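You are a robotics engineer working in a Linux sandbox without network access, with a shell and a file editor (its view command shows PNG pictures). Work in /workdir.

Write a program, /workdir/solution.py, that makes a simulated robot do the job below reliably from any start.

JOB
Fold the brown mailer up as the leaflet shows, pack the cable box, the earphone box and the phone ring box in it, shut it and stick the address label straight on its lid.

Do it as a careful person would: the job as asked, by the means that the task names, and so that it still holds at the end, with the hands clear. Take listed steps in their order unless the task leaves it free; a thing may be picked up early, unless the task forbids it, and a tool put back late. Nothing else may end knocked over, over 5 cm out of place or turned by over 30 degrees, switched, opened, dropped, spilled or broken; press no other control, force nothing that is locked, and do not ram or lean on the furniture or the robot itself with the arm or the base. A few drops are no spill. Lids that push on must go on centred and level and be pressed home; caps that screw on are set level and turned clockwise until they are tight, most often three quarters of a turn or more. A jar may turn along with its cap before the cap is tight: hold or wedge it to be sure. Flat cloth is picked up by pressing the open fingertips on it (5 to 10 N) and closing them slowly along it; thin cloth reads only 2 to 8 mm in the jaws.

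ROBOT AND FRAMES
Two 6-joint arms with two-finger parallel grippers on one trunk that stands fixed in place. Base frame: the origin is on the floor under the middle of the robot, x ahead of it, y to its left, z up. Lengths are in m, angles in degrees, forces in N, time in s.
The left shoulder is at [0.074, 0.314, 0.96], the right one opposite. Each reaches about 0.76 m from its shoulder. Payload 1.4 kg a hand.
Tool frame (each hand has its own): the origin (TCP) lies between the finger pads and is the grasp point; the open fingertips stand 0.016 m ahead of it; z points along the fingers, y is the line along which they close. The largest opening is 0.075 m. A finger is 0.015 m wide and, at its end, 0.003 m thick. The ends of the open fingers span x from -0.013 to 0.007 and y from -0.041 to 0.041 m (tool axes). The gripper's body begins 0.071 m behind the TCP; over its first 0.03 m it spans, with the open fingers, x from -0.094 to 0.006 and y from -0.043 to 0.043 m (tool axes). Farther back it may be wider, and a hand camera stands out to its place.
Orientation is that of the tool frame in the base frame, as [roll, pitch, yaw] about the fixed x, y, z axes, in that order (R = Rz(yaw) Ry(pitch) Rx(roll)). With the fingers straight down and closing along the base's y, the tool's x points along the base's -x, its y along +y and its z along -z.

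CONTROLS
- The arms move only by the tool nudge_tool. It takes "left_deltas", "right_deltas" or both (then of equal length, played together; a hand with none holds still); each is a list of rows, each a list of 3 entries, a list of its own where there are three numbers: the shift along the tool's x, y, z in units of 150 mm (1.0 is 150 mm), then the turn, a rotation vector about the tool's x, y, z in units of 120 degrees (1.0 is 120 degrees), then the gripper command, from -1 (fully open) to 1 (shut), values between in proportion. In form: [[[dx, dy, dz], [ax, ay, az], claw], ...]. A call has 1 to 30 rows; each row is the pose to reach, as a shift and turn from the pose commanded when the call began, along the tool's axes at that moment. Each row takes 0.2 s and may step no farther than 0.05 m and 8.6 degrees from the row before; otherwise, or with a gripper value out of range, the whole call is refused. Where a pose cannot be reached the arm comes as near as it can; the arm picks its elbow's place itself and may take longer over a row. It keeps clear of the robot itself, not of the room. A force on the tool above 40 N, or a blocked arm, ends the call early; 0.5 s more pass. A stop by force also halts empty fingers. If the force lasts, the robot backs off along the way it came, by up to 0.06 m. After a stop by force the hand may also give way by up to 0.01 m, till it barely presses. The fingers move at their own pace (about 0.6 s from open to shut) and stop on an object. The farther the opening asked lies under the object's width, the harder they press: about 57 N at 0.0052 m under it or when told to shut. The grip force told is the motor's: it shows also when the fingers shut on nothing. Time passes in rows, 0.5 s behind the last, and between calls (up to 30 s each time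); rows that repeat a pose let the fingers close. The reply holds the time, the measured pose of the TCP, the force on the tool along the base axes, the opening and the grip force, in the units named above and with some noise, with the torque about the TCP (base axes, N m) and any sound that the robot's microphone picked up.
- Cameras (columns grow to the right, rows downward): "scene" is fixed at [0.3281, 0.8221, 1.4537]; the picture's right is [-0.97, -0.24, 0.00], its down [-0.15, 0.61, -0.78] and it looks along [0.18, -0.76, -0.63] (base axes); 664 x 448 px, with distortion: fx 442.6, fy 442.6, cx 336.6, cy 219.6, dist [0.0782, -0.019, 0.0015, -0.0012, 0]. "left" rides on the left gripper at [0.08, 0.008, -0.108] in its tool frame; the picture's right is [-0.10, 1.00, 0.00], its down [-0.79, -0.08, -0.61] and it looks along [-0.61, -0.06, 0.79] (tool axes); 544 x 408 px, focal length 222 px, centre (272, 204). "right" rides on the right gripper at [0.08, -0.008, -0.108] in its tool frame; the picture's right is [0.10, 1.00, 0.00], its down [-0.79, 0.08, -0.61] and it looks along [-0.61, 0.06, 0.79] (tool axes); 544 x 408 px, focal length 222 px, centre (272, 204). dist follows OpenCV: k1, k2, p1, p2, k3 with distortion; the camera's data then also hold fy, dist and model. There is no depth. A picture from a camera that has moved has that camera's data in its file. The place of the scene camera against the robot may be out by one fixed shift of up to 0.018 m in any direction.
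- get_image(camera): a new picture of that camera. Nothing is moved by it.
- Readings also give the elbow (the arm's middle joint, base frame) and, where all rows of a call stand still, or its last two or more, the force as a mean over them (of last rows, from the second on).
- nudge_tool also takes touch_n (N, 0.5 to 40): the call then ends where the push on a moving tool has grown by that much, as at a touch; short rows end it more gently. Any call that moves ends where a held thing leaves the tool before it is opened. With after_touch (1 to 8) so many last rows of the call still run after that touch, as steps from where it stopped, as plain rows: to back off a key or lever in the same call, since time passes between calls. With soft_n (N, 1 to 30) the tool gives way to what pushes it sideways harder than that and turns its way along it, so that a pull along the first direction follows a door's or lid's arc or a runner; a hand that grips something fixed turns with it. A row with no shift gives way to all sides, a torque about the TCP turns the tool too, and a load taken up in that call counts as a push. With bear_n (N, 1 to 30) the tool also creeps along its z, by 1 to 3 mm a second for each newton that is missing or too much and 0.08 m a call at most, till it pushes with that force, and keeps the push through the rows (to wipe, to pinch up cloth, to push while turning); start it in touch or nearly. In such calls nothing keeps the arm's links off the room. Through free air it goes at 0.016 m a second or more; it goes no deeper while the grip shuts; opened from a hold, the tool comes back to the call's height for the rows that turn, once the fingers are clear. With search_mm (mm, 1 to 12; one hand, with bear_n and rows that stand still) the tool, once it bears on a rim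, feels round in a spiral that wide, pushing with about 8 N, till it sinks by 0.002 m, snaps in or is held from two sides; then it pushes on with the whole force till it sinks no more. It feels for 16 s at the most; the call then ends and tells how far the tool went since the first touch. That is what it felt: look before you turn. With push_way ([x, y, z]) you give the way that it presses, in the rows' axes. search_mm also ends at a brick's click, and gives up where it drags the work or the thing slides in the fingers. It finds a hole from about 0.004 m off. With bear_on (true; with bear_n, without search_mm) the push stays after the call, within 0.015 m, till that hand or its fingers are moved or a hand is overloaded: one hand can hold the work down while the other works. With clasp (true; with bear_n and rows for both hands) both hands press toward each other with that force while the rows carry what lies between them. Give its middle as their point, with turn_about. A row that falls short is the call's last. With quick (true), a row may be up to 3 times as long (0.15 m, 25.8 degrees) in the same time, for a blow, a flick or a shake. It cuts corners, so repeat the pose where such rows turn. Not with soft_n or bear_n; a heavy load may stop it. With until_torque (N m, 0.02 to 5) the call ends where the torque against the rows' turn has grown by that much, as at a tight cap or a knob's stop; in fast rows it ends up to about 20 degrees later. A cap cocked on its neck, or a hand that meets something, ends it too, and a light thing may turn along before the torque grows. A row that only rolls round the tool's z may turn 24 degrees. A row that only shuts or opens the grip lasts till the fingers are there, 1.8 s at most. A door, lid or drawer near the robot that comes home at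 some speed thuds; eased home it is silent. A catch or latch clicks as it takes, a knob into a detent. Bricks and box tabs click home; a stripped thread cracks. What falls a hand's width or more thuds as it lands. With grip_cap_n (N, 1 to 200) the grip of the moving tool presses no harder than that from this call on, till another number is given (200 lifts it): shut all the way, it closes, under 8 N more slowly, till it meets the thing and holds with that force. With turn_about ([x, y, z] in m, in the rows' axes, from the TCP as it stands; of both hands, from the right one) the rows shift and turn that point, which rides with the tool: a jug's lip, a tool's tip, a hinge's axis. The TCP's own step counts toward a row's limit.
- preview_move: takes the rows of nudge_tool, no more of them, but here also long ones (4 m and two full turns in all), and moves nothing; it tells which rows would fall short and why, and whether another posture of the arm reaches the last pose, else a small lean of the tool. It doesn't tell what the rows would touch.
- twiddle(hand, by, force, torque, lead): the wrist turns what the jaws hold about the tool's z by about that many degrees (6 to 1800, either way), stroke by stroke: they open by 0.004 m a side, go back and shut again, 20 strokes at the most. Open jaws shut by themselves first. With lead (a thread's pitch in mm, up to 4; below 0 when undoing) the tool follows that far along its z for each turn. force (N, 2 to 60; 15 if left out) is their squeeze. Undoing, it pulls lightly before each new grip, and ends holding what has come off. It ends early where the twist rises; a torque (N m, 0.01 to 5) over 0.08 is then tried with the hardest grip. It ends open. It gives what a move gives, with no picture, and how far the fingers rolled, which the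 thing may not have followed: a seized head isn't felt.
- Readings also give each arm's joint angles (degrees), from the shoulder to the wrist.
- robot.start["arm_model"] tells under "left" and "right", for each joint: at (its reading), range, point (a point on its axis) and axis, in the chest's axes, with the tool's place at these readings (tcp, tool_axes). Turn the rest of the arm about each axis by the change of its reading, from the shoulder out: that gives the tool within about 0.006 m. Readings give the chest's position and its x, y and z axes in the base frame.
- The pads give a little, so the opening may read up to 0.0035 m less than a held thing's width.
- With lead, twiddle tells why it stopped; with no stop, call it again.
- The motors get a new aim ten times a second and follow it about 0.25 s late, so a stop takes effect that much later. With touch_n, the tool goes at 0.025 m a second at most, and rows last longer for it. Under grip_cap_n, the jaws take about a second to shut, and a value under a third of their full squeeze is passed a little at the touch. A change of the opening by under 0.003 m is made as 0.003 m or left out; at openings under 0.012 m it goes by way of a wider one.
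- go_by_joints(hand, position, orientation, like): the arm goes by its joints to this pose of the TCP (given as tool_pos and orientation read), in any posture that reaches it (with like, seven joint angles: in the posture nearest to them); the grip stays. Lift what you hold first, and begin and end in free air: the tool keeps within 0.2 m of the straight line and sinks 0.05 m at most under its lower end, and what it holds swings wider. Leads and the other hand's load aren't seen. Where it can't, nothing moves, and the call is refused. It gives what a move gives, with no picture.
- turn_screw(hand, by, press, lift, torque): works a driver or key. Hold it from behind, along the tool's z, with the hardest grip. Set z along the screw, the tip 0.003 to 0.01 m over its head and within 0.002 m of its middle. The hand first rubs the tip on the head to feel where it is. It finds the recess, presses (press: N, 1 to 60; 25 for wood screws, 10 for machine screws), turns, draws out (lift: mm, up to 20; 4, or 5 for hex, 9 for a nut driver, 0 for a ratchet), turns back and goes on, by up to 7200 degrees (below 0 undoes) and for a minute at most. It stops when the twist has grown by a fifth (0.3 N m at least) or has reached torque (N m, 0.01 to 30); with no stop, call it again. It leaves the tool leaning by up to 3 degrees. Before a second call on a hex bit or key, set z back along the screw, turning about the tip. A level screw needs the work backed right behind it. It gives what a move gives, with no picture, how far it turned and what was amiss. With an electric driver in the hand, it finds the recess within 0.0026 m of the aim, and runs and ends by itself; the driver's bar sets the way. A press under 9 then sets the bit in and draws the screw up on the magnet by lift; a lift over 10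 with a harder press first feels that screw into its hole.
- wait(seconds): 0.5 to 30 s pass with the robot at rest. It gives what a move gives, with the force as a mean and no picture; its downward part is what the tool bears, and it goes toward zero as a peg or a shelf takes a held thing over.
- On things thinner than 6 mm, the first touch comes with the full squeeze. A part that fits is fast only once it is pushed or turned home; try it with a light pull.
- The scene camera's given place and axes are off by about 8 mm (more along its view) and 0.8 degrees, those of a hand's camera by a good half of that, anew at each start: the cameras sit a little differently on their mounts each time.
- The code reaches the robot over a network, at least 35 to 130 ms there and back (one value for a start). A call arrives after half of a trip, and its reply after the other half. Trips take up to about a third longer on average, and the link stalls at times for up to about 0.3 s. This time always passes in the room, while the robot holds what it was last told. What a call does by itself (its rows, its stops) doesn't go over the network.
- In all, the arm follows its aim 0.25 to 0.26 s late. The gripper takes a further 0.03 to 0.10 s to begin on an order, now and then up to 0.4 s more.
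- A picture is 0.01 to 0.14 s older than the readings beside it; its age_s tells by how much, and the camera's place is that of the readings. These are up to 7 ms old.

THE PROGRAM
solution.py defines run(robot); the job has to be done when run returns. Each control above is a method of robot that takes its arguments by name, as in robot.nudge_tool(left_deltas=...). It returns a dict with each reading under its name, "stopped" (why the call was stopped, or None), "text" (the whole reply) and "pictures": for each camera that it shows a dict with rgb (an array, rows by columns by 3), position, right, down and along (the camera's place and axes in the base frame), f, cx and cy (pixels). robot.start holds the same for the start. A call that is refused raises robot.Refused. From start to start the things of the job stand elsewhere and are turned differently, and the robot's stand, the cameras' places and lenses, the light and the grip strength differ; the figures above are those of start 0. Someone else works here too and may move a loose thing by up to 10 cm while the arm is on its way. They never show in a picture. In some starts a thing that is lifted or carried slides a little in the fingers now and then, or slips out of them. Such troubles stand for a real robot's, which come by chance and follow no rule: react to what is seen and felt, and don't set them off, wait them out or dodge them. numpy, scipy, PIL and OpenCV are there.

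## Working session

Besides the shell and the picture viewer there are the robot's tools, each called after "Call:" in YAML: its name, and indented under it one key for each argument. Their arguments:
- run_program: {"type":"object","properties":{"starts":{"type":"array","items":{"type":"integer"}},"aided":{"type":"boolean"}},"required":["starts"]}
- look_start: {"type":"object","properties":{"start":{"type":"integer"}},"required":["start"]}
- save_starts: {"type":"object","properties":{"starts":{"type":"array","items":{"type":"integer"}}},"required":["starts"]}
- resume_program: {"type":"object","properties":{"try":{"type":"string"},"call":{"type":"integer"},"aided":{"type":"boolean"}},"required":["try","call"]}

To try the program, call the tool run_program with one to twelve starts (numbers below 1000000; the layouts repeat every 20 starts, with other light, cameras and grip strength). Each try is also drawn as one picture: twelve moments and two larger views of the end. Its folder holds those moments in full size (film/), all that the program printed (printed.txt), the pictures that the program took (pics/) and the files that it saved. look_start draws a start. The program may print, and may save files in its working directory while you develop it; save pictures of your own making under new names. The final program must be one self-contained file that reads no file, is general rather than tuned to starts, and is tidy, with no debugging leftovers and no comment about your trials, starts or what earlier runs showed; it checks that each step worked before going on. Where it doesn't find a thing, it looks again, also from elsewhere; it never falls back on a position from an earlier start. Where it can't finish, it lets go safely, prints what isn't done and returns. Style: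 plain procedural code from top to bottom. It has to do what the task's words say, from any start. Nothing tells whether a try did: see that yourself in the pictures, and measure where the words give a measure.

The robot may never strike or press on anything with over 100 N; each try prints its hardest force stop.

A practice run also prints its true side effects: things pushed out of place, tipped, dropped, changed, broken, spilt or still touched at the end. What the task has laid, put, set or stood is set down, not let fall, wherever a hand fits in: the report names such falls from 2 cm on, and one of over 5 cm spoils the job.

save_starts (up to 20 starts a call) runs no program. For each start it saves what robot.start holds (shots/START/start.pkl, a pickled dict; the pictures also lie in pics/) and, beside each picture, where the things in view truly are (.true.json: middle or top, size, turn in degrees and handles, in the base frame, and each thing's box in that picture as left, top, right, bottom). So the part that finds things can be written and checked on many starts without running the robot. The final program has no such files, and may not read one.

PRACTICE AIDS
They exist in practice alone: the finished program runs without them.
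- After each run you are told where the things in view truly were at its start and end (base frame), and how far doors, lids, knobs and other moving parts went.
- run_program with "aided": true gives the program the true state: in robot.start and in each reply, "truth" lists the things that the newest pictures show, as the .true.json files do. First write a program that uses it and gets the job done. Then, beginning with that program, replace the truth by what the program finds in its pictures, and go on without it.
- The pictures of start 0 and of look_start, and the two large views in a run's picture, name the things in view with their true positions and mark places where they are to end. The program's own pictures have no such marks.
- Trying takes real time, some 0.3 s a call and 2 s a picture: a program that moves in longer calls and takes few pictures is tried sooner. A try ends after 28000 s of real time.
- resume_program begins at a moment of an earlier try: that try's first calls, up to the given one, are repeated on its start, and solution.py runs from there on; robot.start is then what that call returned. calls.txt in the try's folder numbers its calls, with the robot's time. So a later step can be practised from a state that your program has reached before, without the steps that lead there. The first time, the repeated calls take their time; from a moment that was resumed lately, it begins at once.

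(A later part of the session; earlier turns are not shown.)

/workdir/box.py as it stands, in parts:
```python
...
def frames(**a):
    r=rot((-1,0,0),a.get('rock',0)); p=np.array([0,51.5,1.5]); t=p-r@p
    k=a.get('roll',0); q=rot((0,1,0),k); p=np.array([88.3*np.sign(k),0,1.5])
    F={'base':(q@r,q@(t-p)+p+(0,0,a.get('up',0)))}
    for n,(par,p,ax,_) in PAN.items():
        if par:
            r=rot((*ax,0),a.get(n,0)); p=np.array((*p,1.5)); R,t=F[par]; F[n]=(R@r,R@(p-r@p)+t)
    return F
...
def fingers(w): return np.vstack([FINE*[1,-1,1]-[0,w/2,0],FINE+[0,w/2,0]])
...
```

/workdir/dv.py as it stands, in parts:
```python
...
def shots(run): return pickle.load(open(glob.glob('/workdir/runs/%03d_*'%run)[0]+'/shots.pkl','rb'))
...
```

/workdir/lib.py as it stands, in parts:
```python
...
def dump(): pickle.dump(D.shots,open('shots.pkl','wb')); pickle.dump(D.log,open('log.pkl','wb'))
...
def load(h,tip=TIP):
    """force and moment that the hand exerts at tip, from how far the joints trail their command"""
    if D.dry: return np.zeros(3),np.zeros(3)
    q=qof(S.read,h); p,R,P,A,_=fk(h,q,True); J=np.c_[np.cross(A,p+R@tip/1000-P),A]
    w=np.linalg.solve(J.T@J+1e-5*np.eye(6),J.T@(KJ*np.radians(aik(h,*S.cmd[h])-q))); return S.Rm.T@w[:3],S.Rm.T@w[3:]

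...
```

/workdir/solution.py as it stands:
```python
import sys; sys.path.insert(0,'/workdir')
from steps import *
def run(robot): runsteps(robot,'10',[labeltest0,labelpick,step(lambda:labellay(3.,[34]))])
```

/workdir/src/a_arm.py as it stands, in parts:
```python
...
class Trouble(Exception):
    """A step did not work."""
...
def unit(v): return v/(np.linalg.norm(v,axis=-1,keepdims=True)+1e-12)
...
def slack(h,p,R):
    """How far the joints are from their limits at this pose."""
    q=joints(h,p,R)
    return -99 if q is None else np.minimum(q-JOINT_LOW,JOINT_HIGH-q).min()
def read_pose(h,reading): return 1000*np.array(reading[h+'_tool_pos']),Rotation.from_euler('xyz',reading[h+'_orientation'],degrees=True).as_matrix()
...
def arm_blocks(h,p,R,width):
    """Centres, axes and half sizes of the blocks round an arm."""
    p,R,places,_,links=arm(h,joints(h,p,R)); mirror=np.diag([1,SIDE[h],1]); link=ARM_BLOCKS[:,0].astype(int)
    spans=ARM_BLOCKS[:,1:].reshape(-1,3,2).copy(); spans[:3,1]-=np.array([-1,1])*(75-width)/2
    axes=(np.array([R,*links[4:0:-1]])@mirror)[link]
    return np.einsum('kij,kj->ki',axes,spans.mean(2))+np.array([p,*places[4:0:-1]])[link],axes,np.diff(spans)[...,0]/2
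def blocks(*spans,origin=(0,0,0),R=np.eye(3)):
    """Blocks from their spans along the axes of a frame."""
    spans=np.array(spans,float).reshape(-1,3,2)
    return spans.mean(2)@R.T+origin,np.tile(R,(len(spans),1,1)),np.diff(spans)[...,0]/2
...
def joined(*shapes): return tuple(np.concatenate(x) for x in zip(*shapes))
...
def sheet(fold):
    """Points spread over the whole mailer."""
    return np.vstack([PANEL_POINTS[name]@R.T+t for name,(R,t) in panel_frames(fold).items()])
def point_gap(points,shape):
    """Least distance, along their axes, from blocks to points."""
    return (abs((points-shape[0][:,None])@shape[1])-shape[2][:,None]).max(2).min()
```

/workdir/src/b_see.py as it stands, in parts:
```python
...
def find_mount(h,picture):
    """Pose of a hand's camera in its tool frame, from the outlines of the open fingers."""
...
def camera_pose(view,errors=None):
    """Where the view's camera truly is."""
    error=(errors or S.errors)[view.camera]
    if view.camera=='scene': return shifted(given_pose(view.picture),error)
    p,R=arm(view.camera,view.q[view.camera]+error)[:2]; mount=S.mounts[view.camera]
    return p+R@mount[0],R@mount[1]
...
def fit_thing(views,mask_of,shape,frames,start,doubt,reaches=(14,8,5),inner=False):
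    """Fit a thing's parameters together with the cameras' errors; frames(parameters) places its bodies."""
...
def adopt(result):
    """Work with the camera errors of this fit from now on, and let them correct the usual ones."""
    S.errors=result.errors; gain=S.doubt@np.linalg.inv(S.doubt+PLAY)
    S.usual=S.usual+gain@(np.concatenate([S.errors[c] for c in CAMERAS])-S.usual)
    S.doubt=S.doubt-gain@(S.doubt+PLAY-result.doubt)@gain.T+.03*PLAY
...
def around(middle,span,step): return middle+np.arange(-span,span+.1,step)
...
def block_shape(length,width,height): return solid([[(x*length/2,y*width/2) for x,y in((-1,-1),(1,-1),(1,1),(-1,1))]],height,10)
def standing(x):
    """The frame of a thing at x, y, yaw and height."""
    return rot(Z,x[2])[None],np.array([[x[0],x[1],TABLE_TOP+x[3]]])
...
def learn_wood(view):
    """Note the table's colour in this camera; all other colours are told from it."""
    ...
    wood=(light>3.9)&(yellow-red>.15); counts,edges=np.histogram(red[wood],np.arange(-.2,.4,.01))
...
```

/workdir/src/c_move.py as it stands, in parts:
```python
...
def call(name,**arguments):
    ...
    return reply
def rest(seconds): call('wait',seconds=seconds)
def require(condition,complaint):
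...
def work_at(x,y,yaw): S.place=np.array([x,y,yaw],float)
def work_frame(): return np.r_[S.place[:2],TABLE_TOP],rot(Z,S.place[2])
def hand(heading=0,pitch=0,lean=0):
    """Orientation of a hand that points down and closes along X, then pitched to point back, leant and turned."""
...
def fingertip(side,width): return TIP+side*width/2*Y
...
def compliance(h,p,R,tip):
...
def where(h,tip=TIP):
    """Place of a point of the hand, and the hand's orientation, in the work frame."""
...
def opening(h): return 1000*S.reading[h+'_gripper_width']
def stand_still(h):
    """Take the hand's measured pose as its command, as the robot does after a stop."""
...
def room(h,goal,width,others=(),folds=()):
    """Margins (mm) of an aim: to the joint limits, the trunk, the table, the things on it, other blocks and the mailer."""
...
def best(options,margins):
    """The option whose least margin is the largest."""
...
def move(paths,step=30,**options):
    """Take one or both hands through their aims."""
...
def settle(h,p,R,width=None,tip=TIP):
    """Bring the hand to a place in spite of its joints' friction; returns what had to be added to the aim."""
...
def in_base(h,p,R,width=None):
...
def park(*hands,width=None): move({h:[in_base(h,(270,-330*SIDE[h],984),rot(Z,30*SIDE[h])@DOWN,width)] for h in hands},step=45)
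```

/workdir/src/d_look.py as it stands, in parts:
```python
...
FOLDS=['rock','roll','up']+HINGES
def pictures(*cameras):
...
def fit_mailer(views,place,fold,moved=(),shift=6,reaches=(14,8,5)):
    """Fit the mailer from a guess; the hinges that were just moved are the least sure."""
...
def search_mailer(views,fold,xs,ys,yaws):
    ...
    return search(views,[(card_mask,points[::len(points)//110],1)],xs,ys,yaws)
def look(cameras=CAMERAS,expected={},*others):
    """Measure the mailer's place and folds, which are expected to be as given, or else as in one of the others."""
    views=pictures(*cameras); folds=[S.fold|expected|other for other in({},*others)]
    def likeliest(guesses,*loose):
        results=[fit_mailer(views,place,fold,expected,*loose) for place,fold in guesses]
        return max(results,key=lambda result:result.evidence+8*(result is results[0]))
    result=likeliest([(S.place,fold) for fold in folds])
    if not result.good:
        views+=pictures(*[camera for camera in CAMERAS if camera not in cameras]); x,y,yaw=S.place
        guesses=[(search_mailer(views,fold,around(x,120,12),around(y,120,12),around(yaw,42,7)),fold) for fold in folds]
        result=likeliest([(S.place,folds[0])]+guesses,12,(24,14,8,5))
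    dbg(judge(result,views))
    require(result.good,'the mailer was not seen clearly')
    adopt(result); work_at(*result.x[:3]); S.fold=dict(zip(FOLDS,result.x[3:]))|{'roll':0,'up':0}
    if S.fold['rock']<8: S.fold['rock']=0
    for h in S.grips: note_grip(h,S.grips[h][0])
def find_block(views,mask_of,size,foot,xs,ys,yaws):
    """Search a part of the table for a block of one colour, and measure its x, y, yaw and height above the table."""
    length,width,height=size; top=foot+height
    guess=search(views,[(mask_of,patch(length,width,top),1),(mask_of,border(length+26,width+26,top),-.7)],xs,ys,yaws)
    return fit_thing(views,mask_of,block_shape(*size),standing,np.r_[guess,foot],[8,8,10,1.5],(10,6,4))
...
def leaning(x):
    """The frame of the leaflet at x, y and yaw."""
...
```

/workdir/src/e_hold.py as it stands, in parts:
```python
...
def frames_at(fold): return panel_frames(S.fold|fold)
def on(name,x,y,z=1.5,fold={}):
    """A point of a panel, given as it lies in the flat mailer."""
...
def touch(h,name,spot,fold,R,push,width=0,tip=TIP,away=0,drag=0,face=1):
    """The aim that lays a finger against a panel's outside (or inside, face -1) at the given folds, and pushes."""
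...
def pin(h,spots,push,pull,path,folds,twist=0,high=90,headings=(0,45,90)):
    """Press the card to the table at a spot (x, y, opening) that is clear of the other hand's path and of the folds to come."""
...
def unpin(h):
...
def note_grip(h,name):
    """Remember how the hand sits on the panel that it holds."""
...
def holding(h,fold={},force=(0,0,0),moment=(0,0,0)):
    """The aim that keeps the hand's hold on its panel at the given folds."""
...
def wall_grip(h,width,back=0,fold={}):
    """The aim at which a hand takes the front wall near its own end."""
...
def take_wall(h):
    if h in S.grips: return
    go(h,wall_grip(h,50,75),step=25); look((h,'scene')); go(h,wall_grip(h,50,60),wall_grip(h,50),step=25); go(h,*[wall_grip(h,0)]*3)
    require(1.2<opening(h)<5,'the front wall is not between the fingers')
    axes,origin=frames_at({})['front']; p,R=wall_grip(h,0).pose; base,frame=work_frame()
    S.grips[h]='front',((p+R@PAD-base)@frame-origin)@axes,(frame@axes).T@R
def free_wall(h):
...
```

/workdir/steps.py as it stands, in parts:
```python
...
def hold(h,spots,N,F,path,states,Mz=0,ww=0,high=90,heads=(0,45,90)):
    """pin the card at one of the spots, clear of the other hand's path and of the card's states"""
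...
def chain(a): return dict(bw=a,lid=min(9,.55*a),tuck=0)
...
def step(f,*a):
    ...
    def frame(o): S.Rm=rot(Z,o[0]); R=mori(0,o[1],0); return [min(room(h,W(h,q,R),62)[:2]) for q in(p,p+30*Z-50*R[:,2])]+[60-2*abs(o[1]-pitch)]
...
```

View /workdir/v/a.png

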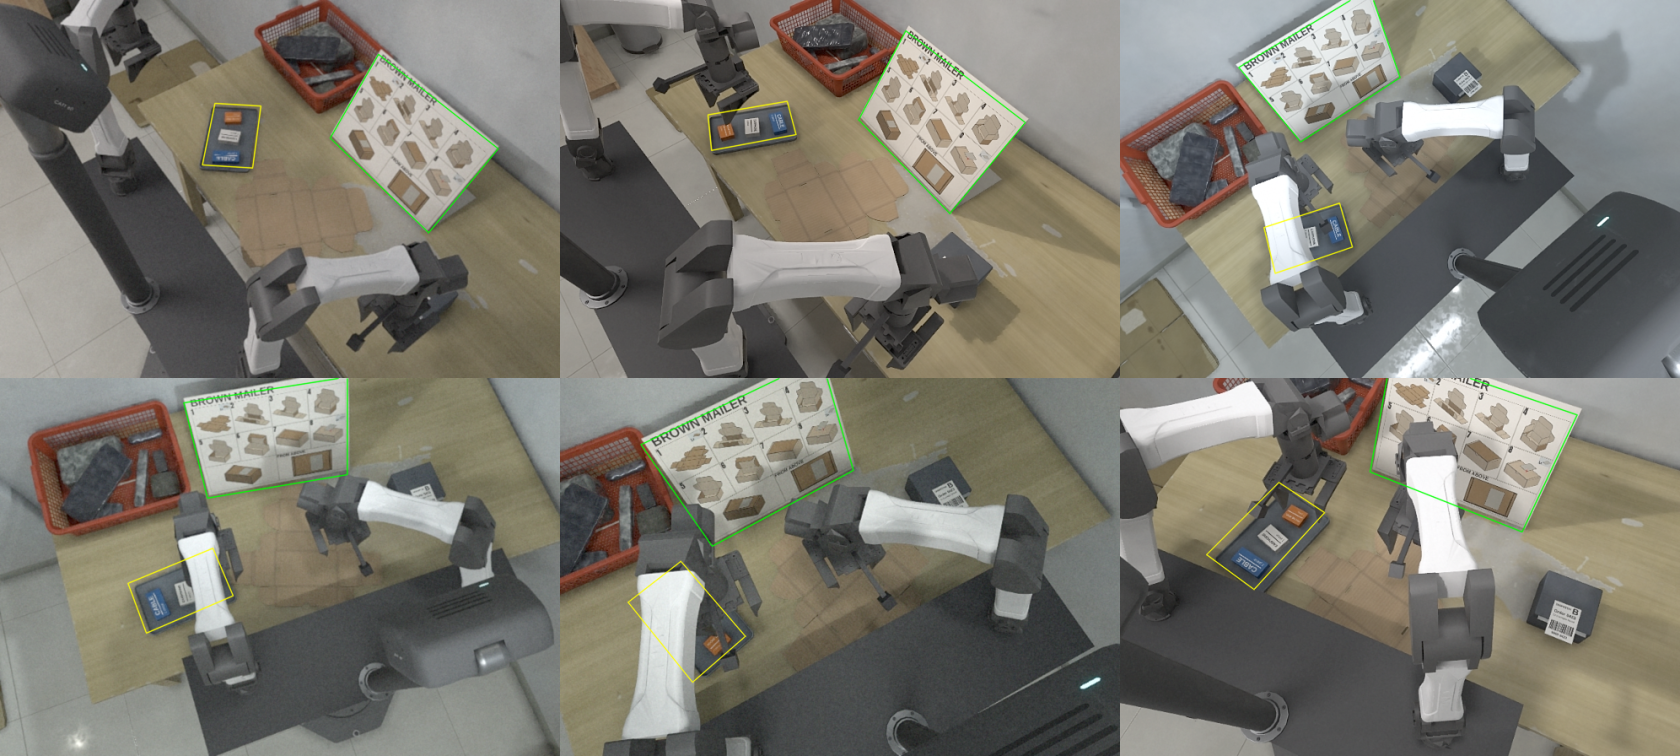

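```bash
cd /workdir; python3 - <<'E'
p='src/d_look.py'; s=open(p).read()
i=s.index('def look('); j=s.index('def find_block')
s=s[:i]+'''def look(expected={},*others):
    """Measure the mailer's place and folds, which are expected to be as given, or else as in one of the others."""
    views=pictures(*CAMERAS); folds=[S.fold|expected|other for other in({},*others)]
    def likeliest(guesses,*loose):
        results=[fit_mailer(views,place,fold,expected,*loose) for place,fold in guesses]
        return max(results,key=lambda result:result.evidence+8*(result is results[0]))
    result=likeliest([(S.place,fold) for fold in folds])
    if not result.good:
        x,y,yaw=S.place; guesses=[(search_mailer(views,fold,around(x,120,12),around(y,120,12),around(yaw,42,7)),fold) for fold in folds]
        result=likeliest([(S.place,folds[0])]+guesses,12,(24,14,8,5))
    dbg(judge(result,views))
    require(result.good,'the mailer was not seen clearly')
    adopt(result); work_at(*result.x[:3]); S.fold=dict(zip(FOLDS,result.x[3:]))|{'roll':0,'up':0}
    if S.fold['rock']<8: S.fold['rock']=0
    for h in S.grips: note_grip(h,S.grips[h][0])
def locate(name,h,finder):
    """Look for a thing from one place after another."""
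    for x,y,turn in((270,330,30),(300,360,-10),(330,220,-30),(350,440,30),(330,120,0)):
        go(h,in_base(h,(x,-y*SIDE[h],984),rot(Z,turn*SIDE[h])@DOWN),step=45); result=finder(pictures(h,'scene'))
        dbg(judge_thing(name,result))
        if result.good: return result
    raise Trouble('the %s was not found'%name)
def find_blank(views): return fit_mailer(views,search_mailer(views,{},range(200,520,12),range(-170,180,12),around(-90,60,6)),{},(),12,(24,14,8,5))
'''+s[j:]
open(p,'w').write(s)
p='src/e_hold.py'; s=open(p).read()
s=s.replace("look((h,'scene'))","look()")
open(p,'w').write(s)
E
cat > src/f_walls.py <<'E'
"## Getting ready"
def calibrate():
    """Learn the cameras' and joints' errors from the fingers and from the flat mailer."""
    park(*HANDS,width=75); views=pictures(*CAMERAS)
    for view in views[:2]:
        first=S.robot.start['pictures'][view.camera]['rgb']
        S.mounts[view.camera]=find_mount(view.camera,view.picture|{'rgb':np.maximum(view.picture['rgb'],first)})
    for view in views: learn_wood(view)
    result=locate('mailer','right',lambda more:find_blank(views+more[:1])); adopt(result); work_at(*result.x[:3])
    for spot,heading,pitch,lean in(((150,-20,130),30,15,0),((170,50,120),75,35,0),((140,20,110),0,12,35)):
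        place=S.place; work_at(np.clip(place[0],330,400),place[1],-90)
        aims={h:[aim(h,np.multiply(spot,(s,1,1)),hand(heading*s,pitch,lean*s))] for h,s in SIDE.items()}
        work_at(*place); move(aims,step=45); look()
    park(*HANDS)
def note_obstacle(name,frames,*span): S.obstacles[name]=blocks(span,origin=frames[1][0],R=frames[0][0])
def survey():
    """Find what stands round the mailer."""
    note_obstacle('feeder',standing(locate('label','right',find_label).x),-62,62,-40,105,-75,3)
    note_obstacle('tray',standing(locate('tray','left',find_tray).x),-127,127,-77,77,0,21)
    note_obstacle('leaflet',leaning(locate('leaflet','right',find_leaflet).x),-212,212,-5,300,-30,3)
    park(*HANDS); look()
def clear_place(x,y,fold={}):
    """A place near x and y where the mailer stands square and clear of the other things."""
    points=sheet(S.fold|fold)@rot(Z,-90).T+TABLE_TOP*Z; things=joined(*S.obstacles.values())
    def margins(place): return [point_gap(points+[*place[:2],0],things),30-(x-place[0])/3,30-abs(place[1]-y)/8]
    return np.array(best(itertools.product(range(x,x-90,-6),range(-150,200,6),[-90.]),margins))
def beside_feeder(distance): return S.obstacles['feeder'][0][0,1]+distance
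def drag(goal):
    """Slide the flat mailer to a place under two fingers."""
    start=S.place
    def margins(option):
        (x,y),heading,pitch=option; found=[x]
        for place in(goal,start):
            work_at(*place); aims={h:aim(h,(x*s,y,3),hand(heading*s,pitch),force=-8*Z) for h,s in SIDE.items()}
            found+=room('left',aims['left'],0)+room('right',aims['right'],0,[arm_blocks('left',*aims['left'].pose,0)])
        return found
    (x,y),heading,pitch=best(itertools.product(((100,10),(100,75),(100,165)),(20,45,70),(10,20,30)),margins); work_at(*start)
    def both(height,**push): return {h:[aim(h,(x*s,y,height),hand(heading*s,pitch),0,**push)] for h,s in SIDE.items()}
    move(both(90),step=40); look()
    if np.linalg.norm(S.place-start)>8: return
    move(both(12),step=40); move(both(3,force=-8*Z),step=4)
    start=S.place; poses={h:where(h) for h in HANDS}; paths={h:[] for h in HANDS}
    for t in np.linspace(.2,1,5):
        work_at(*start+t*(goal-start))
        for h,(p,R) in poses.items():
            way=(np.r_[goal[:2]-start[:2],0]+(rot(Z,goal[2])-rot(Z,start[2]))@p)@work_frame()[1]
            paths[h].append(aim(h,p,R,force=4.5*way/(np.linalg.norm(way)+3)-8*Z))
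    move(paths,step=12); move({h:[aim(h,where(h)[0]+up*Z,where(h)[1]) for up in(3,100)] for h in HANDS},step=25); look()
def square_up():
    goal=clear_place(335,beside_feeder(385))
    for _ in range(5):
        if(abs(S.place-goal)<(8,8,3)).all(): break
        drag(goal)
    require((abs(S.place-goal)<(15,15,6)).all(),'the mailer does not lie square'); park(*HANDS)
"## Back and front walls"
def lifted(angle):
    """The folds when the flap is pushed up and the back wall follows."""
    return {'back':angle,'lid':min(9,.55*angle),'flap':0}
def under_flap(angle,push):
    return touch('right','flap',(45,228),lifted(angle) if push else{'back':angle},hand(0,np.clip(20-angle/5,-5,20),50),push,drag=-push*X)
def lift_flap():
    """Raise the flap off the table by the friction of one finger against its edge."""
    h,tip,squeeze='right',fingertip(-1,60),-5.5*X
    def at_edge(angle,pitch,force,lift=0,level=1.5):
        p=on('flap',72.5,228,fold=lifted(angle))
        return aim(h,p+(level-1.5)*Z,hand(0,pitch+min(angle,22),8),60,tip,force+lift*unit(np.cross(X,p-[0,51.5,1.5])))
    pitch=best(range(10,31,5),lambda pitch:room(h,at_edge(0,pitch,squeeze),60)[:1]+[60-pitch]); R=hand(0,pitch,8)
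    pin('left',[(-45,38,75)],30,-squeeze[:2]/2,[at_edge(angle,pitch,squeeze) for angle in(0,30)],[lifted(30)],-500,60,[0])
    go(h,aim(h,(80,228,55),R,60,tip),step=40); look(); trim=settle(h,np.array([80,228,12.]),R,60,tip)*[1,1,0]
    go(h,aim(h,trim+[80,228,-4],R,60,tip),step=4); edge=np.array([72.5,228,where(h,tip)[0][2]]); give=compliance(h,edge,R,tip)[2]
    go(h,aim(h,edge,R,60,tip,squeeze-Z*(give@squeeze+3)/give[2]),step=8); go(h,at_edge(0,pitch,squeeze,0,edge[2]),step=5)
    go(h,*[at_edge(angle,pitch,squeeze,.5,edge[2]) for angle in range(5,31,5)],step=25); rest(10)
    go(h,at_edge(30,pitch,5*X)); unpin('left'); go(h,aim(h,(170,205,110),hand(0,17,50),0)); look({'back':15,'lid':2},{'back':0,'lid':0})
    require(S.fold['back']>8,'the flap did not come up')
def push_flap():
    """Reach under the flap and push it up."""
    h='right'; angle=S.fold['back']; p=on('flap',0,228)*[1,1,0]+2*Z; R=hand(0,20-angle/5,50); go(h,aim(h,p+[100,0,70],R,0))
    pin('left',[(-65,0,55)],24,(0,1),[under_flap(a,1) for a in(50,78)],[lifted(80)])
    go(h,aim(h,p+88*X,R),aim(h,p+48*X,R),step=12); go(h,*[under_flap(a,1) for a in np.linspace(angle+12,78,6)],step=25); rest(10)
    go(h,*[under_flap(a,0) for a in(60,45,28)],step=40); unpin('left'); look({'back':48,'lid':4},{'back':angle})
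    require(S.fold['back']>35,'the back wall did not come up')
def pin_side(path,folds): pin('left',[(-175,5,75),(-190,5,75)],23,(0,.5),path,[lifted(angle) for angle in(90,110,125,137)]+folds,headings=[90])
def fold_back():
    h='right'; angle=S.fold['back']; pin_side([under_flap(136,1)],[])
    go(h,under_flap(angle-20,0)); go(h,*[under_flap(a,1) for a in np.linspace(angle,136,7)]); rest(15)
    go(h,*[under_flap(a,0) for a in(115,90,62)],step=40); p,R=where(h); go(h,aim(h,p+70*X,R)); unpin('left'); park('left')
    look({'back':78,'lid':4},{'back':angle}); require(S.fold['back']>66,'the back wall does not stand')
def rock():
    """Tip the mailer onto its back wall, so that the front wall sticks up."""
    h='right'; angle=S.fold['back']+.7*S.fold['lid']
    def inside(a,spot,away=0): return touch(h,'flap',(0,spot),{'back':a,'lid':0},hand(0,np.interp(a,(35,85),(28,14))),0,60,away=away,face=-1)
    go(h,aim(h,(120,-20,225),hand(0,14,25),60),inside(angle+8,262,35),inside(angle+8,243,5))
    go(h,*[inside(a,np.interp(a,(30,angle),(220,240))) for a in np.linspace(angle,30,6)],step=12)
    go(h,aim(h,where(h)[0]+[40,0,110],hand(0,28)),aim(h,(150,0,250),hand(60,20))); look({'rock':angle-6},{'rock':0})
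    require(S.fold['rock']>55,'the mailer did not tip over')
def fold_front():
    """Hold the front wall and bring the base down again, which folds the wall."""
    h='right'
    if S.fold['rock']<55: rock()
    take_wall(h); go(h,holding(h,{'rock':58}),step=15); start=S.place; goal=clear_place(385,beside_feeder(385),{'rock':0,'front':100}); path=[]
    for tilt,angle,t in((50,14,0),(40,32,.1),(30,48,.35),(20,64,.6),(10,80,.85),(0,100,1)):
        work_at(*start+t*(goal-start)); path.append(holding(h,{'rock':tilt,'front':angle},-1.5*Z))
    go(h,*path,step=12); rest(3); S.fold['rock']=0; look({'front':100})
    require(S.fold['front']>75,'the front wall did not fold')
def press_back():
    """Crease the back wall far over, so that it stands upright afterward."""
    h='right'; angle=S.fold['back']-10; R=hand(30,0,30)
    down=[touch(h,name,(30,spot),{'back':a},R,push,drag=-.4*push*rot(X,a)@Y) for name,spot,a,push in(('flap',228,128,1),('lid',180,129,1),('lid',135,130,1.2),('back',90,131,2))]
    go(h,aim(h,(160,20,170),hand(0,15,40),0),aim(h,on('flap',45,228,fold={'back':angle})+[70,8,0],hand(0,10,50)),under_flap(angle,0))
    go(h,*[under_flap(a,1) for a in np.linspace(angle+12,120,5)]); go(h,*down,step=15)
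    go(h,*[touch(h,'back',(30,96),{'back':a},R,push) for a,push in((140,6),(150,14),(156,22))],step=8); rest(25)
    go(h,*down[::-1],*[under_flap(a,0) for a in(115,95,80)],step=25); p,R=where(h); go(h,aim(h,p+80*X,R))
    look({'back':96,'lid':3,'left back ear':-44,'right back ear':-44},{'left back ear':-15,'right back ear':-15})
def press_front():
    h='right'; R=hand(90,20,-20); angle=S.fold['front']
    def wall(a,push,away=0): return touch(h,'front',(10,-92),{'front':a},R,push,away=away)
    go(h,aim(h,(170,-30,180),hand(45,15,20)),aim(h,(10,-115,85),R,0),wall(angle,0,14),step=15)
    go(h,*[wall(a,3+a/45) for a in np.linspace(angle+10,135,7)],step=10); rest(10)
    go(h,*[wall(a,0) for a in(115,90,60)],step=15); go(h,aim(h,where(h)[0]+70*Z,R)); S.fold['front']=69
def press_walls():
    pin_side([under_flap(130,1),wall_grip('right',0)],[lifted(155)])
    if S.grips: free_wall('right'); look({'front':55})
    if S.fold['back']<89: press_back()
    if S.fold['front']<64: press_front()
    unpin('left'); go('left',aim('left',(-150,-20,150),hand(-45,25))); look({'front':S.fold['front']})
    require(S.fold['back']>87 and S.fold['front']>55,'the front and back walls do not stand')
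"## Side walls"
"# How a hand is turned as it sweeps an ear in, as (ear's angle, heading, pitch, lean)."
EAR_SWEEPS={'back':np.array([(-44,0,5,48),(0,0,8,48),(45,10,32,45),(90,28,32,45),(130,15,38,42),(160,0,38,40)]),'front':np.array([(0,-30,15,30),(45,-18,28,33),(90,0,30,32)])}
def steady(h,front):
    """Hold the front wall with this hand alone, at the given angle."""
    take_wall(h); free_wall(OTHER[h]); go(h,holding(h,{'front':front},-2*Z)); S.fold['front']=front
def carry(h,goal):
    go(h,holding(h,{'up':6})); work_at(*goal); go(h,holding(h,{'up':6}),holding(h,{},-2*Z),step=15); look()
def fold_ear(h,end):
    s=SIDE[h]; name='%s %s ear'%(h,end); sweep=EAR_SWEEPS[end]
    def R(a):
        heading,pitch,lean=[np.interp(a,sweep[:,0],column) for column in sweep.T[1:]]
        return hand(-heading*s,pitch,lean*s)
    def ear(a,push,away=0): return touch(h,name,(116*s,75 if end=='back' else -75),{name:a},R(a),push,away=away)
    go(h,aim(h,on(name,116*s,75 if end=='back' else -75)+[85*s,0,70],R(S.fold[name]),0),step=25); look(); angle=S.fold[name]
    go(h,ear(angle,0,12),step=25); go(h,*[ear(a,np.interp(a,(90,160),(2,4))) for a in np.linspace(angle+10,166,12)],step=12); rest(10)
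    go(h,*[ear(a,0) for a in(130,100,75)],step=15); p,R=where(h); go(h,aim(h,p+[45*s,-15,70],R)); look({name:92},{name:angle},{name:60})
    require(S.fold[name]>75,'the %s does not stay in'%name)
def fold_ears(h):
    steady(OTHER[h],82 if h=='left' else 90)
    if h=='right': park(h); carry('left',clear_place(385,beside_feeder(440)))
    for end in('back','front'):
        if S.fold['%s %s ear'%(h,end)]<75: fold_ear(h,end)
def crease_side(h):
    """Roll the box toward a side wall, which the table then bends up."""
    o,s,name=OTHER[h],SIDE[h],h+' outer'; front=82 if h=='left' else 90; park(h); steady(o,front)
    go(o,*[holding(o,{'roll':a*s},-1.5*Z) for a in(10,20,30,40)],step=12); rest(10)
    go(o,*[holding(o,{'roll':a*s,'front':front if a else 91},-2*Z) for a in(28,15,0)],step=15); S.fold['front']=90
    go(h,aim(h,(225*s,-8,115),hand(0,10,48*s),0),step=40); look({name:22},{name:3})
    require(S.fold[name]>12,'the %s side did not come up'%h)
def lift_side(h,tip):
    s,outer,inner=SIDE[h],h+' outer',h+' inner'; angle=S.fold[outer]; x,_,z=on(inner,187*s,-8)
    def R(a): return hand(0,np.interp(a,(20,70),(10,33)),s*np.interp(a,(20,90),(48,20)))
    go(h,*[aim(h,(x+out*s,-8,height),R(angle),0) for out,height in((42,z+90),(42,max(z-22,6)),(0,max(z-22,6)))],step=25)
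    stages=[(a,0) for a in np.linspace(angle+8,55,4)]+[(61,14),(67,25),(73,36),(78,46),(83,56),(88,66)]
    go(h,*[touch(h,inner,(187*s,-8),{outer:a},R(a),1,width,tip(width)) for a,width in stages],step=15)
def roll_side(h):
    """Stand a side wall up, roll its inner wall over the ears and pinch the two until the tabs lock."""
    s,outer,top,inner=SIDE[h],h+' outer',h+' top',h+' inner'; R=hand(0,33); steady(OTHER[h],90)
    def tip(width): return fingertip(s,width)
    lift_side(h,tip)
    go(h,*[touch(h,inner,(187*s,-5),{outer:90,top:.7*a,inner:.3*a},hand(0,33,s*np.interp(a,(20,90),(20,10))),2.5,66,tip(66)) for a in(10,25,40,60,80,95)],step=10)
    down=((55,55,38,4),(62,48,29,5),(63,36,28,5),(62,22,29,4),(62,16,29,3))
    go(h,*[aim(h,(x*s,-5,z),hand(0,33,s*np.interp(z,(40,55),(0,10))),width,tip(width),(-s,0,-push)) for x,z,width,push in down for _ in range(2)],step=6)
    go(h,*[aim(h,((90-width/2)*s,-5,z),R,width,force=-push*Z) for width,z,push in((22,17,1),(16,19,0),(0,22,0)) for _ in range(2)])
    p=np.array([85*s,-5,22]); go(h,*[aim(h,p,R,0)]*2); pinched=6<opening(h)<13
    for push in(0,20)*pinched: go(h,aim(h,p,R,force=-push*Z),step=6,grip_cap_n=7)
    p=where(h)[0]; go(h,aim(h,p,R),*[aim(h,p,R,40)]*2,grip_cap_n=200); go(h,aim(h,(80*s,-15,90),hand(0,28,10*s)))
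    look({outer:90,top:88,inner:90},{outer:60,top:60,inner:30})
    require(S.fold[outer]>82 and S.fold[top]+S.fold[inner]>160,'the %s side wall did not lock'%h)
    R=hand(0,25,45*s); go(h,aim(h,(76*s,-10,75),R,0))
    for push in(3,8): go(h,aim(h,(76*s,-10,54),R,force=-push*Z),step=6); rest(1)
    go(h,aim(h,(90*s,-10,90),R)); look({top:88,inner:92})
E
cat > src/g_pack.py <<'E'
"## Packing"
"# Each box: its colour, its size, whether it is taken by its ends, how far ahead of the fingers its middle is, its place in the mailer and the hand's pitch there."
ITEMS={'cable box':(blue_mask,(80,40,16),False,0,(-38,8),34),'earphone box':(white_mask,(62,42,17),True,7,(23,28),42),'phone ring box':(orange_mask,(50,40,16),True,3,(23,-11),24)}
def pick(name):
    """Take a box with the left hand; returns its middle and its axes in the tool frame."""
    h='left'; mask,size,ends,ahead,_,wanted=ITEMS[name]; width=size[not ends]
    found=locate(name,h,lambda views:find_block(views,mask,size,4,range(190,700,9),range(0,620,9),range(0,180,15))).x
    def margins(option):
        work_at(*found[:2],option[0]); R=hand(0,option[1])
        return [min(room(h,aim(h,p+up,R),width+20)[:2]) for up in(0*Z,30*Z-50*R[:,2])]+[60-2*abs(option[1]-wanted)]
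    for _ in range(4):
        p=np.array([0,-ahead,found[3]+6])
        yaw,pitch=best([(found[2]+turn-90*ends,pitch) for turn in(-90,90) for pitch in range(wanted-20,38,5)],margins)
        work_at(*found[:2],yaw); R=hand(0,pitch); high=aim(h,p+30*Z-50*R[:,2],R,min(width+24,75))
        go(h,high,step=40); go(h,aim(h,p+30*Z,R),step=20)
        result=find_block(pictures(h,'scene'),mask,size,4,around(found[0],108,9),around(found[1],108,9),range(0,180,15))
        dbg(judge_thing(name,result))
        require(result.good,'the %s was not seen from close by'%name); adopt(result)
        change=result.x-found; change[2]=(change[2]+90)%180-90; found=found+change
        if np.linalg.norm(change[:3])<10: break
        go(h,high)
    work_at(*found[:2],yaw+change[2]); p[2]=found[3]+6; trim=settle(h,p+20*Z,R); go(h,aim(h,p+trim*[1,1,0],R),step=8)
    go(h,*[aim(h,p+trim*[1,1,0],R,0)]*2,grip_cap_n=12); tool,axes=where(h,0*Z)
    require(abs(opening(h)-width+1)<4,'the %s is not between the fingers'%name)
    go(h,aim(h,p+30*Z,R),aim(h,p+50*Z-40*R[:,2],R),step=25)
    return ((found[3]+size[2]/2)*Z-tool)@axes*[1,0,1],axes.T@rot(Z,90*(not ends))
def held_block(name,middle,axes):
    """Measure how a box sits in the left hand now."""
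    mask,size=ITEMS[name][:2]; view,=pictures('left'); p,R=camera_pose(view); R=R@S.mounts['left'][1].T; p=p-R@S.mounts['left'][0]
    def place(x):
        turn=R@rot(Y,x[2])@axes
        return turn[None],(p+R@(middle+[x[0],0,x[1]])-turn[:,2]*size[2]/2)[None],[camera_pose(view)]
    result=fit([view],[mask(view)],block_shape(*size),place,np.zeros(3),np.diag([4.,2,5])**2,(24,14,8)); x=result.x
    dbg(judge_held(name,result))
    return (middle+[x[0],0,x[1]],rot(Y,x[2])@axes) if result.found>=6 else(middle,axes)
def pack(name):
    h='left'; _,size,ends,_,(x,y),pitch=ITEMS[name]; width=size[not ends]; home=S.place
    try: middle,axes=pick(name)
    finally: work_at(*home)
    R=hand(0,pitch,-4*np.sign(x)*(y>0)); side=aim(h,(-230,-30,130),hand(0,20))
    go(h,side,aim(h,(x,-30,125),R),step=40); require(opening(h)>width-6,'the %s slipped out'%name); look()
    middle,axes=held_block(name,middle,axes); p=np.array([x,y,4+abs(R@axes)[2]@size/2])
    go(h,aim(h,p+70*Z-10*Y,R,tip=middle),step=20); go(h,*[aim(h,p+step,R,tip=middle) for step in((0,-10,17),(0,-2,3),(0,0,0))],step=10)
    require(opening(h)>width-6,'the %s slipped out'%name)
    go(h,*[aim(h,p+step,R,width+6,middle) for step in((0,0,0),(0,0,0),(0,0,20),(0,-30-y,110))],step=20,grip_cap_n=200); look()
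    require(is_packed(name),'the %s does not lie in its place'%name); go(h,side,step=40)
def is_packed(name):
    mask,size,ends,_,spot,_=ITEMS[name]; origin,frame=work_frame(); wanted=np.r_[(origin+frame@[*spot,0])[:2],S.place[2]+90*(not ends),3]
    result=fit_thing(pictures('left'),mask,block_shape(*size),standing,wanted,[5,5,6,1],(18,10,6))
    dbg(judge_thing(name,result))
    return result.found>=8 and(abs(result.x-wanted)<(12,12,20,6)).all()
def let_go_of_box(): free_wall('left'); park(*HANDS); look()
E
cat > src/h_lid.py <<'E'
"## Lid"
def on_lid_edge(h,z=1.5,spot=152): return on('lid',61*SIDE[h],spot,z),hand(90*SIDE[h],65)
def hold_lid(h):
    if h in S.grips: return
    s=SIDE[h]; p,R=on_lid_edge(h); go(h,aim(h,(200*s,20,140),hand(60*s,40),50),aim(h,p-95*R[:,2],R)); look()
    p,R=on_lid_edge(h); go(h,aim(h,p,R),step=15); go(h,*[aim(h,p,R,0)]*3)
    require(1.2<opening(h)<6,'the lid is not between the fingers'); note_grip(h,'lid')
def swing(h,name,finger,tip,angle,end,push,most,stride):
    """Fold a panel of the lid; the push follows how far the finger trails, and the other hand pushes back."""
    parent,point,axis,_=PANELS[name]; hinge,axis=on(parent,*point),frames_at({})[parent][0]@axis
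    o=OTHER[h]; hold,hold_axes=where(o); reached=angle; origin,frame=work_frame()
    for _ in range(20):
        angle=min(angle+stride,max(reached+2*stride,angle),end); goal=finger(angle,push); p=(goal.pose[0]+goal.pose[1]@tip-origin)@frame
        force=-.7*push*frames_at({name:angle})[name][0][:,2]*[1,1,0]
        move({h:[goal],o:[aim(o,hold,hold_axes,force=force,moment=np.cross(p-hold,force))]},step=12)
        (now,axes),(other,other_axes)=where(h,tip),where(o)
        wanted,got=np.cross(axis,p-hinge),np.cross(axis,hold+hold_axes@other_axes.T@(now-other)-hinge)
        lag=np.arctan2(np.cross(got,wanted)@axis,wanted@got); reached=angle-np.degrees(lag)
        push=np.clip(push+(.6 if lag>0 else .1)*lag*np.linalg.norm(wanted)**3/(wanted@compliance(h,p,axes,tip)@wanted),0,most)
        if angle==end and reached>end-15: break
    return aim(o,hold,hold_axes)
def fold_flap():
    h,R,tip='right',hand(90,45),fingertip(1,60); hold_lid('left')
    def finger(a,push,away=0): return touch(h,'flap',(20,246),{'flap':a},R,push,60,tip,away)
    go(h,aim(h,(180,20,170),hand(60,30),60,tip),aim(h,(160,78,195),R,60,tip)); look(); angle=S.fold['flap']
    go(h,finger(angle,0,16)); go(h,finger(angle+8,3),step=12); calm=swing(h,'flap',finger,tip,angle+8,108,8,16,17); rest(4)
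    move({h:[finger(95,4),finger(80,1),finger(62,0),finger(55,0,20)],'left':[calm]},step=12); go(h,aim(h,(160,50,200),R,60,tip),step=25)
    look({'flap':64},{'flap':25}); require(S.fold['flap']>52,'the flap does not stay folded')
def release_lid(h):
    if h not in S.grips: return
    del S.grips[h]; s,name=SIDE[h],h+' wing'; p,R=where(h); axes=frames_at({})['lid'][0]
    if S.fold[name]<120: go(h,*[aim(h,p,R,40)]*2,aim(h,p-100*R[:,2],R),step=20)
    else: go(h,*[aim(h,p,R,25)]*2,aim(h,p+axes@[15*s,4,10],R,60),aim(h,p+axes@[75*s,25,10],R),step=10); S.fold[name]=103
def fold_wing(h):
    """Swing a wing round and pinch it against the lid; the hand keeps that hold."""
    s,name=SIDE[h],h+' wing'; tip=fingertip(s,60); hold_lid(OTHER[h]); release_lid(h)
    def R(a): return hand(90*s,np.interp(a,(40,120),(52,76)))
    def finger(a,push,away=0): return touch(h,name,(112*s,158),{name:a},R(a),push,60,tip,away)
    go(h,aim(h,(170*s,75,135),R(0),60,tip)); look(); angle=S.fold[name]
    go(h,finger(angle,0,12)); calm=swing(h,name,finger,tip,angle,135,3.5,10,23); p,axes=on_lid_edge(h,3,164 if h=='left' else 152)
    move({h:[aim(h,p-s*width/6*X,axes,width) for width in(45,30,30,18,18,0,0,0)],OTHER[h]:[calm]},step=10)
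    require(3.2<opening(h)<8,'the %s is not pinched against the lid'%name); S.fold[name]=175; note_grip(h,'lid'); look()
def tuck_lid():
    """Bring the lid down with the wings inside the walls, and push the flap in behind the front wall."""
    h,o='left','right'; release_lid(o); p,R=where(h); hinge=on('lid',0,109.3); angle=S.fold['lid']; pusher=hand(58,62)
    def lid(a,push=0):
        turn=rot(X,a-angle); q=hinge+turn@(p-hinge); force=-.8*push*Y
        moment=min(a/20,1)*250*X+np.cross(hinge-q,-5*Z)*X+np.cross(on('flap',0,240,fold={'lid':a,'flap':112})-q,force)
        return aim(h,q,turn@R,force=force-5*Z,moment=moment)
    def flap(a,bend,push,away=0): return touch(o,'flap',(0,np.interp(a,(52,67),(246,234))),{'lid':a,'flap':bend},pusher,push,away=away)
    def margins(place):
        work_at(*place)
        return [slack(h,*goal.command) for goal in(lid(51),lid(67),lid(67,6.5))]
    start=S.place; goal=np.array(best([(400,start[1],yaw) for yaw in range(-122,-80,3)],margins)); path=[]
    for a in(5,15,25,35,44,51): work_at(*start+(goal-start)*a/51); path.append(lid(a))
    go(h,*path,step=10); S.fold['lid']=51; go(o,aim(o,(150,-80,140),hand(70,40),0),aim(o,(35,-85,125),pusher)); go(o,flap(51,S.fold['flap'],0,10),step=12)
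    for a,bend,push in((51,75,2),(51,88,4.5),(51,100,5.5),(51,110,6),(52,120,6),(56,120,6),(60,120,6.5),(64,118,6.5),(67,115,6.5)):
        move({h:[lid(a,push)],o:[flap(a,bend,push)]},step=6)
    move({h:[lid(67)],o:[flap(67,100,0,14)]},step=6); go(o,aim(o,(20,-60,125),hand(65,55)),step=12); look({'lid':67,'flap':102},{'flap':64})
    require(S.fold['flap']>82,'the flap is not behind the front wall')
def shut_lid():
    h,o,R='right','left',hand(70,45); tuck_lid()
    def lid(a,push,away=0): return touch(h,'lid',(5,190),{'lid':a},R,push,away=away)
    go(h,lid(S.fold['lid'],0,20),lid(S.fold['lid'],3.5),step=12); p,axes=where(o); del S.grips[o]
    go(o,*[aim(o,p,axes,14)]*2,aim(o,p-25*axes[:,2],axes),aim(o,(-115,-5,90),rot(X,50)@hand(-90,55)),step=8); go(o,aim(o,(-170,-5,120),hand(-80,35)))
    for a,push in((74,4),(80,4.5),(86,5),(90,7),(90,12)): go(h,lid(a,push),step=6)
    rest(3); go(h,lid(90,0),aim(h,where(h)[0]+[30,0,80],R),step=10); rest(5); S.fold['left wing']=100; look({'lid':90,'flap':95},{'lid':70})
    require(S.fold['lid']+S.fold['back']>175,'the lid does not stay shut')
"## Label"
def flat_grip(tilt):
    """Orientation of a hand that pinches a level sheet from the front right."""
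    z=rot(Z,130)@rot(Y,tilt)@X; x=unit(np.cross(Z,z))
    return np.array([x,np.cross(z,x),z]).T
LABEL_GRIP=np.array([6,-30,0])
def take_label():
    h,R,back='right',flat_grip(22),rot(Z,-50)@X; found=locate('label',h,find_label).x; p=LABEL_GRIP+77*Z
    for _ in range(3):
        work_at(*found[:3]); go(h,aim(h,p+70*back+70*Z,hand(40,35),50,PAD),step=35)
        result=find_block(pictures(h,'scene'),label_mask,(56,78,1),74,around(found[0],108,9),around(found[1],108,9),around(-90,30,15))
        dbg(judge_thing('label',result))
        require(result.good,'the label was not seen from close by'); adopt(result); moved=np.linalg.norm(result.x-found)>12; found=result.x
        if not moved: break
    work_at(*found[:3]); go(h,aim(h,p+50*back+10*Z,R,50,PAD),step=35); trim=settle(h,p+40*back,R,50,PAD)
    go(h,aim(h,p+trim,R,50,PAD),step=10); go(h,*[aim(h,p+trim,R,width,PAD) for width in(30,15,0,0)])
    go(h,aim(h,p+12*Z,R,0,PAD),step=4); go(h,*[aim(h,p+step,R,0,PAD) for step in((0,-15,35),(0,-30,80))],step=12)
def stick_label():
    h,o='right','left'; home=S.place
    try: take_label()
    finally: work_at(*home)
    middle=np.array([15,2,61]); p=middle+LABEL_GRIP; finger=hand(-90,35)
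    tilt=best(range(14,30,2),lambda tilt:room(h,aim(h,p+6*Z,flat_grip(tilt),0,PAD),14)[:2]+[112-3*tilt]); R=flat_grip(tilt); back=rot(Z,-50)@X
    move({h:[aim(h,p+step,R,0,PAD) for step in((110,0,110),(0,0,55))],o:[aim(o,(-110,10,130),finger,0)]}); look()
    for height in(30,21,14,8): trim=settle(h,p+height*Z-back*(height-8)/8,R,0,PAD)
    spot=middle+[-12,20,0]; p=p+trim+14*Z; go(o,aim(o,spot+15*Z,finger),step=25); go(o,aim(o,spot,finger,force=-6*Z),step=4)
    go(h,*[aim(h,p,R,14,PAD)]*2); go(h,aim(h,p+40*back,R,14,PAD),step=4); go(h,aim(h,p+40*back+[40,0,56],R,14,PAD),step=20)
    go(o,aim(o,spot+12*Z,finger),step=8)
    for x,y in((15,25),(15,0),(-15,-5),(-15,-28),(15,-28)):
        spot=middle+[x,y,0]; go(o,aim(o,spot+12*Z,finger),aim(o,spot,finger,force=-5*Z),aim(o,spot+12*Z,finger),step=6)
    park(h); go(o,aim(o,(-60,0,140),finger),step=25); look()
E
cat > src/i_run.py <<'E'
"## The job"
STEPS=[(calibrate,),(survey,),(square_up,),(lift_flap,),(push_flap,),(fold_back,),(fold_front,),(press_walls,),*[(step,h) for h in HANDS for step in(fold_ears,crease_side,roll_side)],(let_go_of_box,),*[(pack,name) for name in ITEMS],(fold_flap,),(fold_wing,'right'),(fold_wing,'left'),(shut_lid,),(stick_label,)]
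def begin(robot):
    vars(S).update(robot=robot,reading=robot.start,aims={},clicked=False,grips={},fold=dict.fromkeys(FOLDS,0),mounts={},wood={},obstacles={})
    S.errors={camera:np.zeros(6) for camera in CAMERAS}; S.usual=np.zeros(18); S.doubt=np.diag(np.r_[[1.2]*12,[8]*3,[.7]*3]**2); work_at(0,0,0)
    for h in HANDS: stand_still(h)
E
cat > harness.py <<'E'
# development hooks: truth comparison, saving of state and pictures
import glob,pickle,os,sys,time,traceback
np.set_printoptions(precision=1,suppress=True,linewidth=200)
D=SimpleNamespace(n=0,truth={},shots=[],step=0,key=None,tag='')
TRUE={'front wall':'front','back wall':'back','lid':'lid','tuck flap':'flap'}
for _h in HANDS:
    for _a,_b in(('front ear','front ear'),('back ear','back ear'),('outer wall','outer'),('wall top','top'),('inner wall','inner'),('lid wing','wing')): TRUE[_h+' '+_a]=_h+' '+_b
def short(n): return n if ' ' not in n else ''.join(w[0] for w in n.split())
def dbg(*a): pass
def audit(*a): pass
def note(name,r):
    D.n+=1
    if r.get('heard'): print('   heard',r['heard'])
    if r.get('stopped'): print('   stop',r['stopped'][:70])
    new={TRUE.get(t['name'][13:],t['name']):dict(t,t=D.n) for t in r.get('truth',[])}; D.truth.update(new)
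    if 'brown mailer' in new and new['brown mailer']['tilt']<2:
        b=new['brown mailer']
        for n,kids,e in(('back',('lid','left back ear','right back ear'),Y),('front',('left front ear','right front ear'),-Y),('left outer',('left top',),-X),('right outer',('right top',),X)):
            k=next((k for k in kids if k in new),None)
            if n not in new and k:
                p=(np.array(new[k]['pivot'])-b['centre'])@rot(Z,b['yaw'])*1000; D.truth[n]=dict(t=D.n,now=(np.degrees(np.arctan2(p[2],p@e-(51.5 if e[1] else 88.3)))+90)%360-90)
def state(): return pickle.loads(pickle.dumps({k:v for k,v in vars(S).items() if k not in('robot','clues','reading')}))
def keep(views):
    f=sys._getframe(2); chain=[]
    while f and f.f_code.co_name not in('run','attempt') and len(chain)<3: chain.append(f.f_code.co_name); f=f.f_back
    D.tag='<'.join(chain)
    D.shots.append(dict(tag=D.tag,n=D.n,pics={v.camera:v.picture for v in views},read={k:v for k,v in S.reading.items() if k not in('pictures','truth','text')},truth=dict(D.truth),S=state(),args={k:v for k,v in sys._getframe(2).f_locals.items() if k in('expected','others')}))
def true_place(T):
    b=T['brown mailer']; pose=np.r_[np.array(b['centre'][:2])*1000,b['yaw']]
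    if b['tilt']>30: pose[:2]+=(rot(Z,b['yaw'])@Y)[:2]*51.5*(np.cos(np.radians(b['tilt']))-1)
    return pose,b['tilt']
def verdict(result,T,n):
    out=['%d/%d'%(result.found,result.missed)]; fold=dict(zip(FOLDS,result.x[3:]))
    if 'brown mailer' not in T: return out+[result.x[:3].round(),*['%s=%.0f'%(short(k),v) for k,v in fold.items() if abs(v)>8]]
    pose,tilt=true_place(T); out+=[pose.round().astype(int),'e',(result.x[:3]-pose).round().astype(int)]
    if tilt>1: out.append('tilt=%.0f(%+.0f)'%(tilt,fold['rock']-tilt))
    for k in HINGES:
        if k in T and T[k]['t']>n-4:
            d=fold[k]-T[k]['now']; old=D.__dict__.setdefault('shown',{})
            if abs(d)>4 or abs(T[k]['now']-old.get(k,0))>4: out.append('%s=%.0f(%+.0f)'%(short(k),T[k]['now'],d)); old[k]=T[k]['now']
    return out
def judge(result,views): print(' ',len(D.shots)-1,D.tag[5:25],*verdict(result,D.truth,D.n),'' if result.good else 'BAD')
def judge_thing(name,result):
    t=D.truth.get({'label':'address label','mailer':'brown mailer'}.get(name,name)); x=result.x[:3]
    e=x-[t['centre'][0]*1000,t['centre'][1]*1000,t['yaw']] if t else 0*x; e[2]=(e[2]+90)%180-90
    print(' ',len(D.shots)-1,name,'%d/%d'%(result.found,result.missed),result.x[:4].round().astype(int),*(['e',e.round().astype(int),'tilt',t['tilt']] if t else []),'' if result.good else 'BAD')
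def judge_held(name,result): print(' ',len(D.shots)-1,'held',name,'%d/%d'%(result.found,result.missed),result.x)
def checkpoint(k,name):
    call('wait',seconds=.5); D.step=k; print('== %d %s call %d t %.0f'%(k,name,D.n,S.reading['clock']))
    pickle.dump((state(),D.n,k,D.truth),open('/workdir/st/n_%.2f_%.0f_%.0f.pkl'%(S.reading['clock'],*1000*np.array(S.reading['chest position'][:2])),'wb'))
def restore(robot):
    begin(robot); note('start',robot.start); D.n=0
    if robot.start['clock']<.4: return 0
    def off(f): 
        a=pickle.load(open(f,'rb'))[0]['aims']
        return sum(np.linalg.norm(a[h].pose[0]-read_pose(h,robot.start)[0]) for h in HANDS)
    fs=[f for f in glob.glob('/workdir/st/n_*.pkl') if abs(float(f.split('_')[1])-robot.start['clock'])<.26]
    f=min(fs,key=lambda f:abs(float(f.split('_')[1])-robot.start['clock'])*100+off(f)); st,D.n,k,D.truth=pickle.load(open(f,'rb')); vars(S).update(st); print('resumed',f)
    return k
def dev_run(robot,last=99,retry=False):
    first=restore(robot); t0=time.time()
    try:
        for k,(step,*a) in enumerate(STEPS):
            if first<=k<=last: checkpoint(k,' '.join([step.__name__,*a])); attempt(step,*a) if retry else step(*a)
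        checkpoint(min(last+1,len(STEPS)),'end')
        if last>=len(STEPS)-1: park(*HANDS)
    except Trouble as e: print('TROUBLE',e,[f.name for f in traceback.extract_tb(e.__traceback__)][1:5]); pictures(*CAMERAS)
    finally: pickle.dump(D.shots,open('shots.pkl','wb')); print('real %.0f s, began %s'%(time.time()-t0,time.strftime('%H:%M:%S',time.gmtime(t0))))
E
cat > mk.sh <<'E'
#!/bin/bash
# usage: mk.sh "args of dev_run"
cd /workdir; mkdir -p snap; n=snap/$(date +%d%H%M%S).py; cat src/[a-z]_*.py harness.py > $n; echo "def run(robot): dev_run(robot,$1)" >> $n; cp $n solution.py; python3 -c "import ast;ast.parse(open('solution.py').read())"
E
chmod +x mk.sh; ./mk.sh 2; python3 -c "
import pickle; st=pickle.load(open('shots/3/start.pkl','rb')); print([k for k in st]); print(st['chest position'])"
```

```text
['stopped', 'text', 'clock', 'left_tool_pos', 'left_orientation', 'left_ft_force', 'left_moment', 'left_gripper_width', 'left_finger_force', 'left_joint angles', 'left_elbow', 'right_tool_pos', 'right_orientation', 'right_ft_force', 'right_moment', 'right_gripper_width', 'right_finger_force', 'right_joint angles', 'right_elbow', 'chest position', 'chest axes', 'pictures', 'arm_model']
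[0.0001, 0.0001, 0.96]
```

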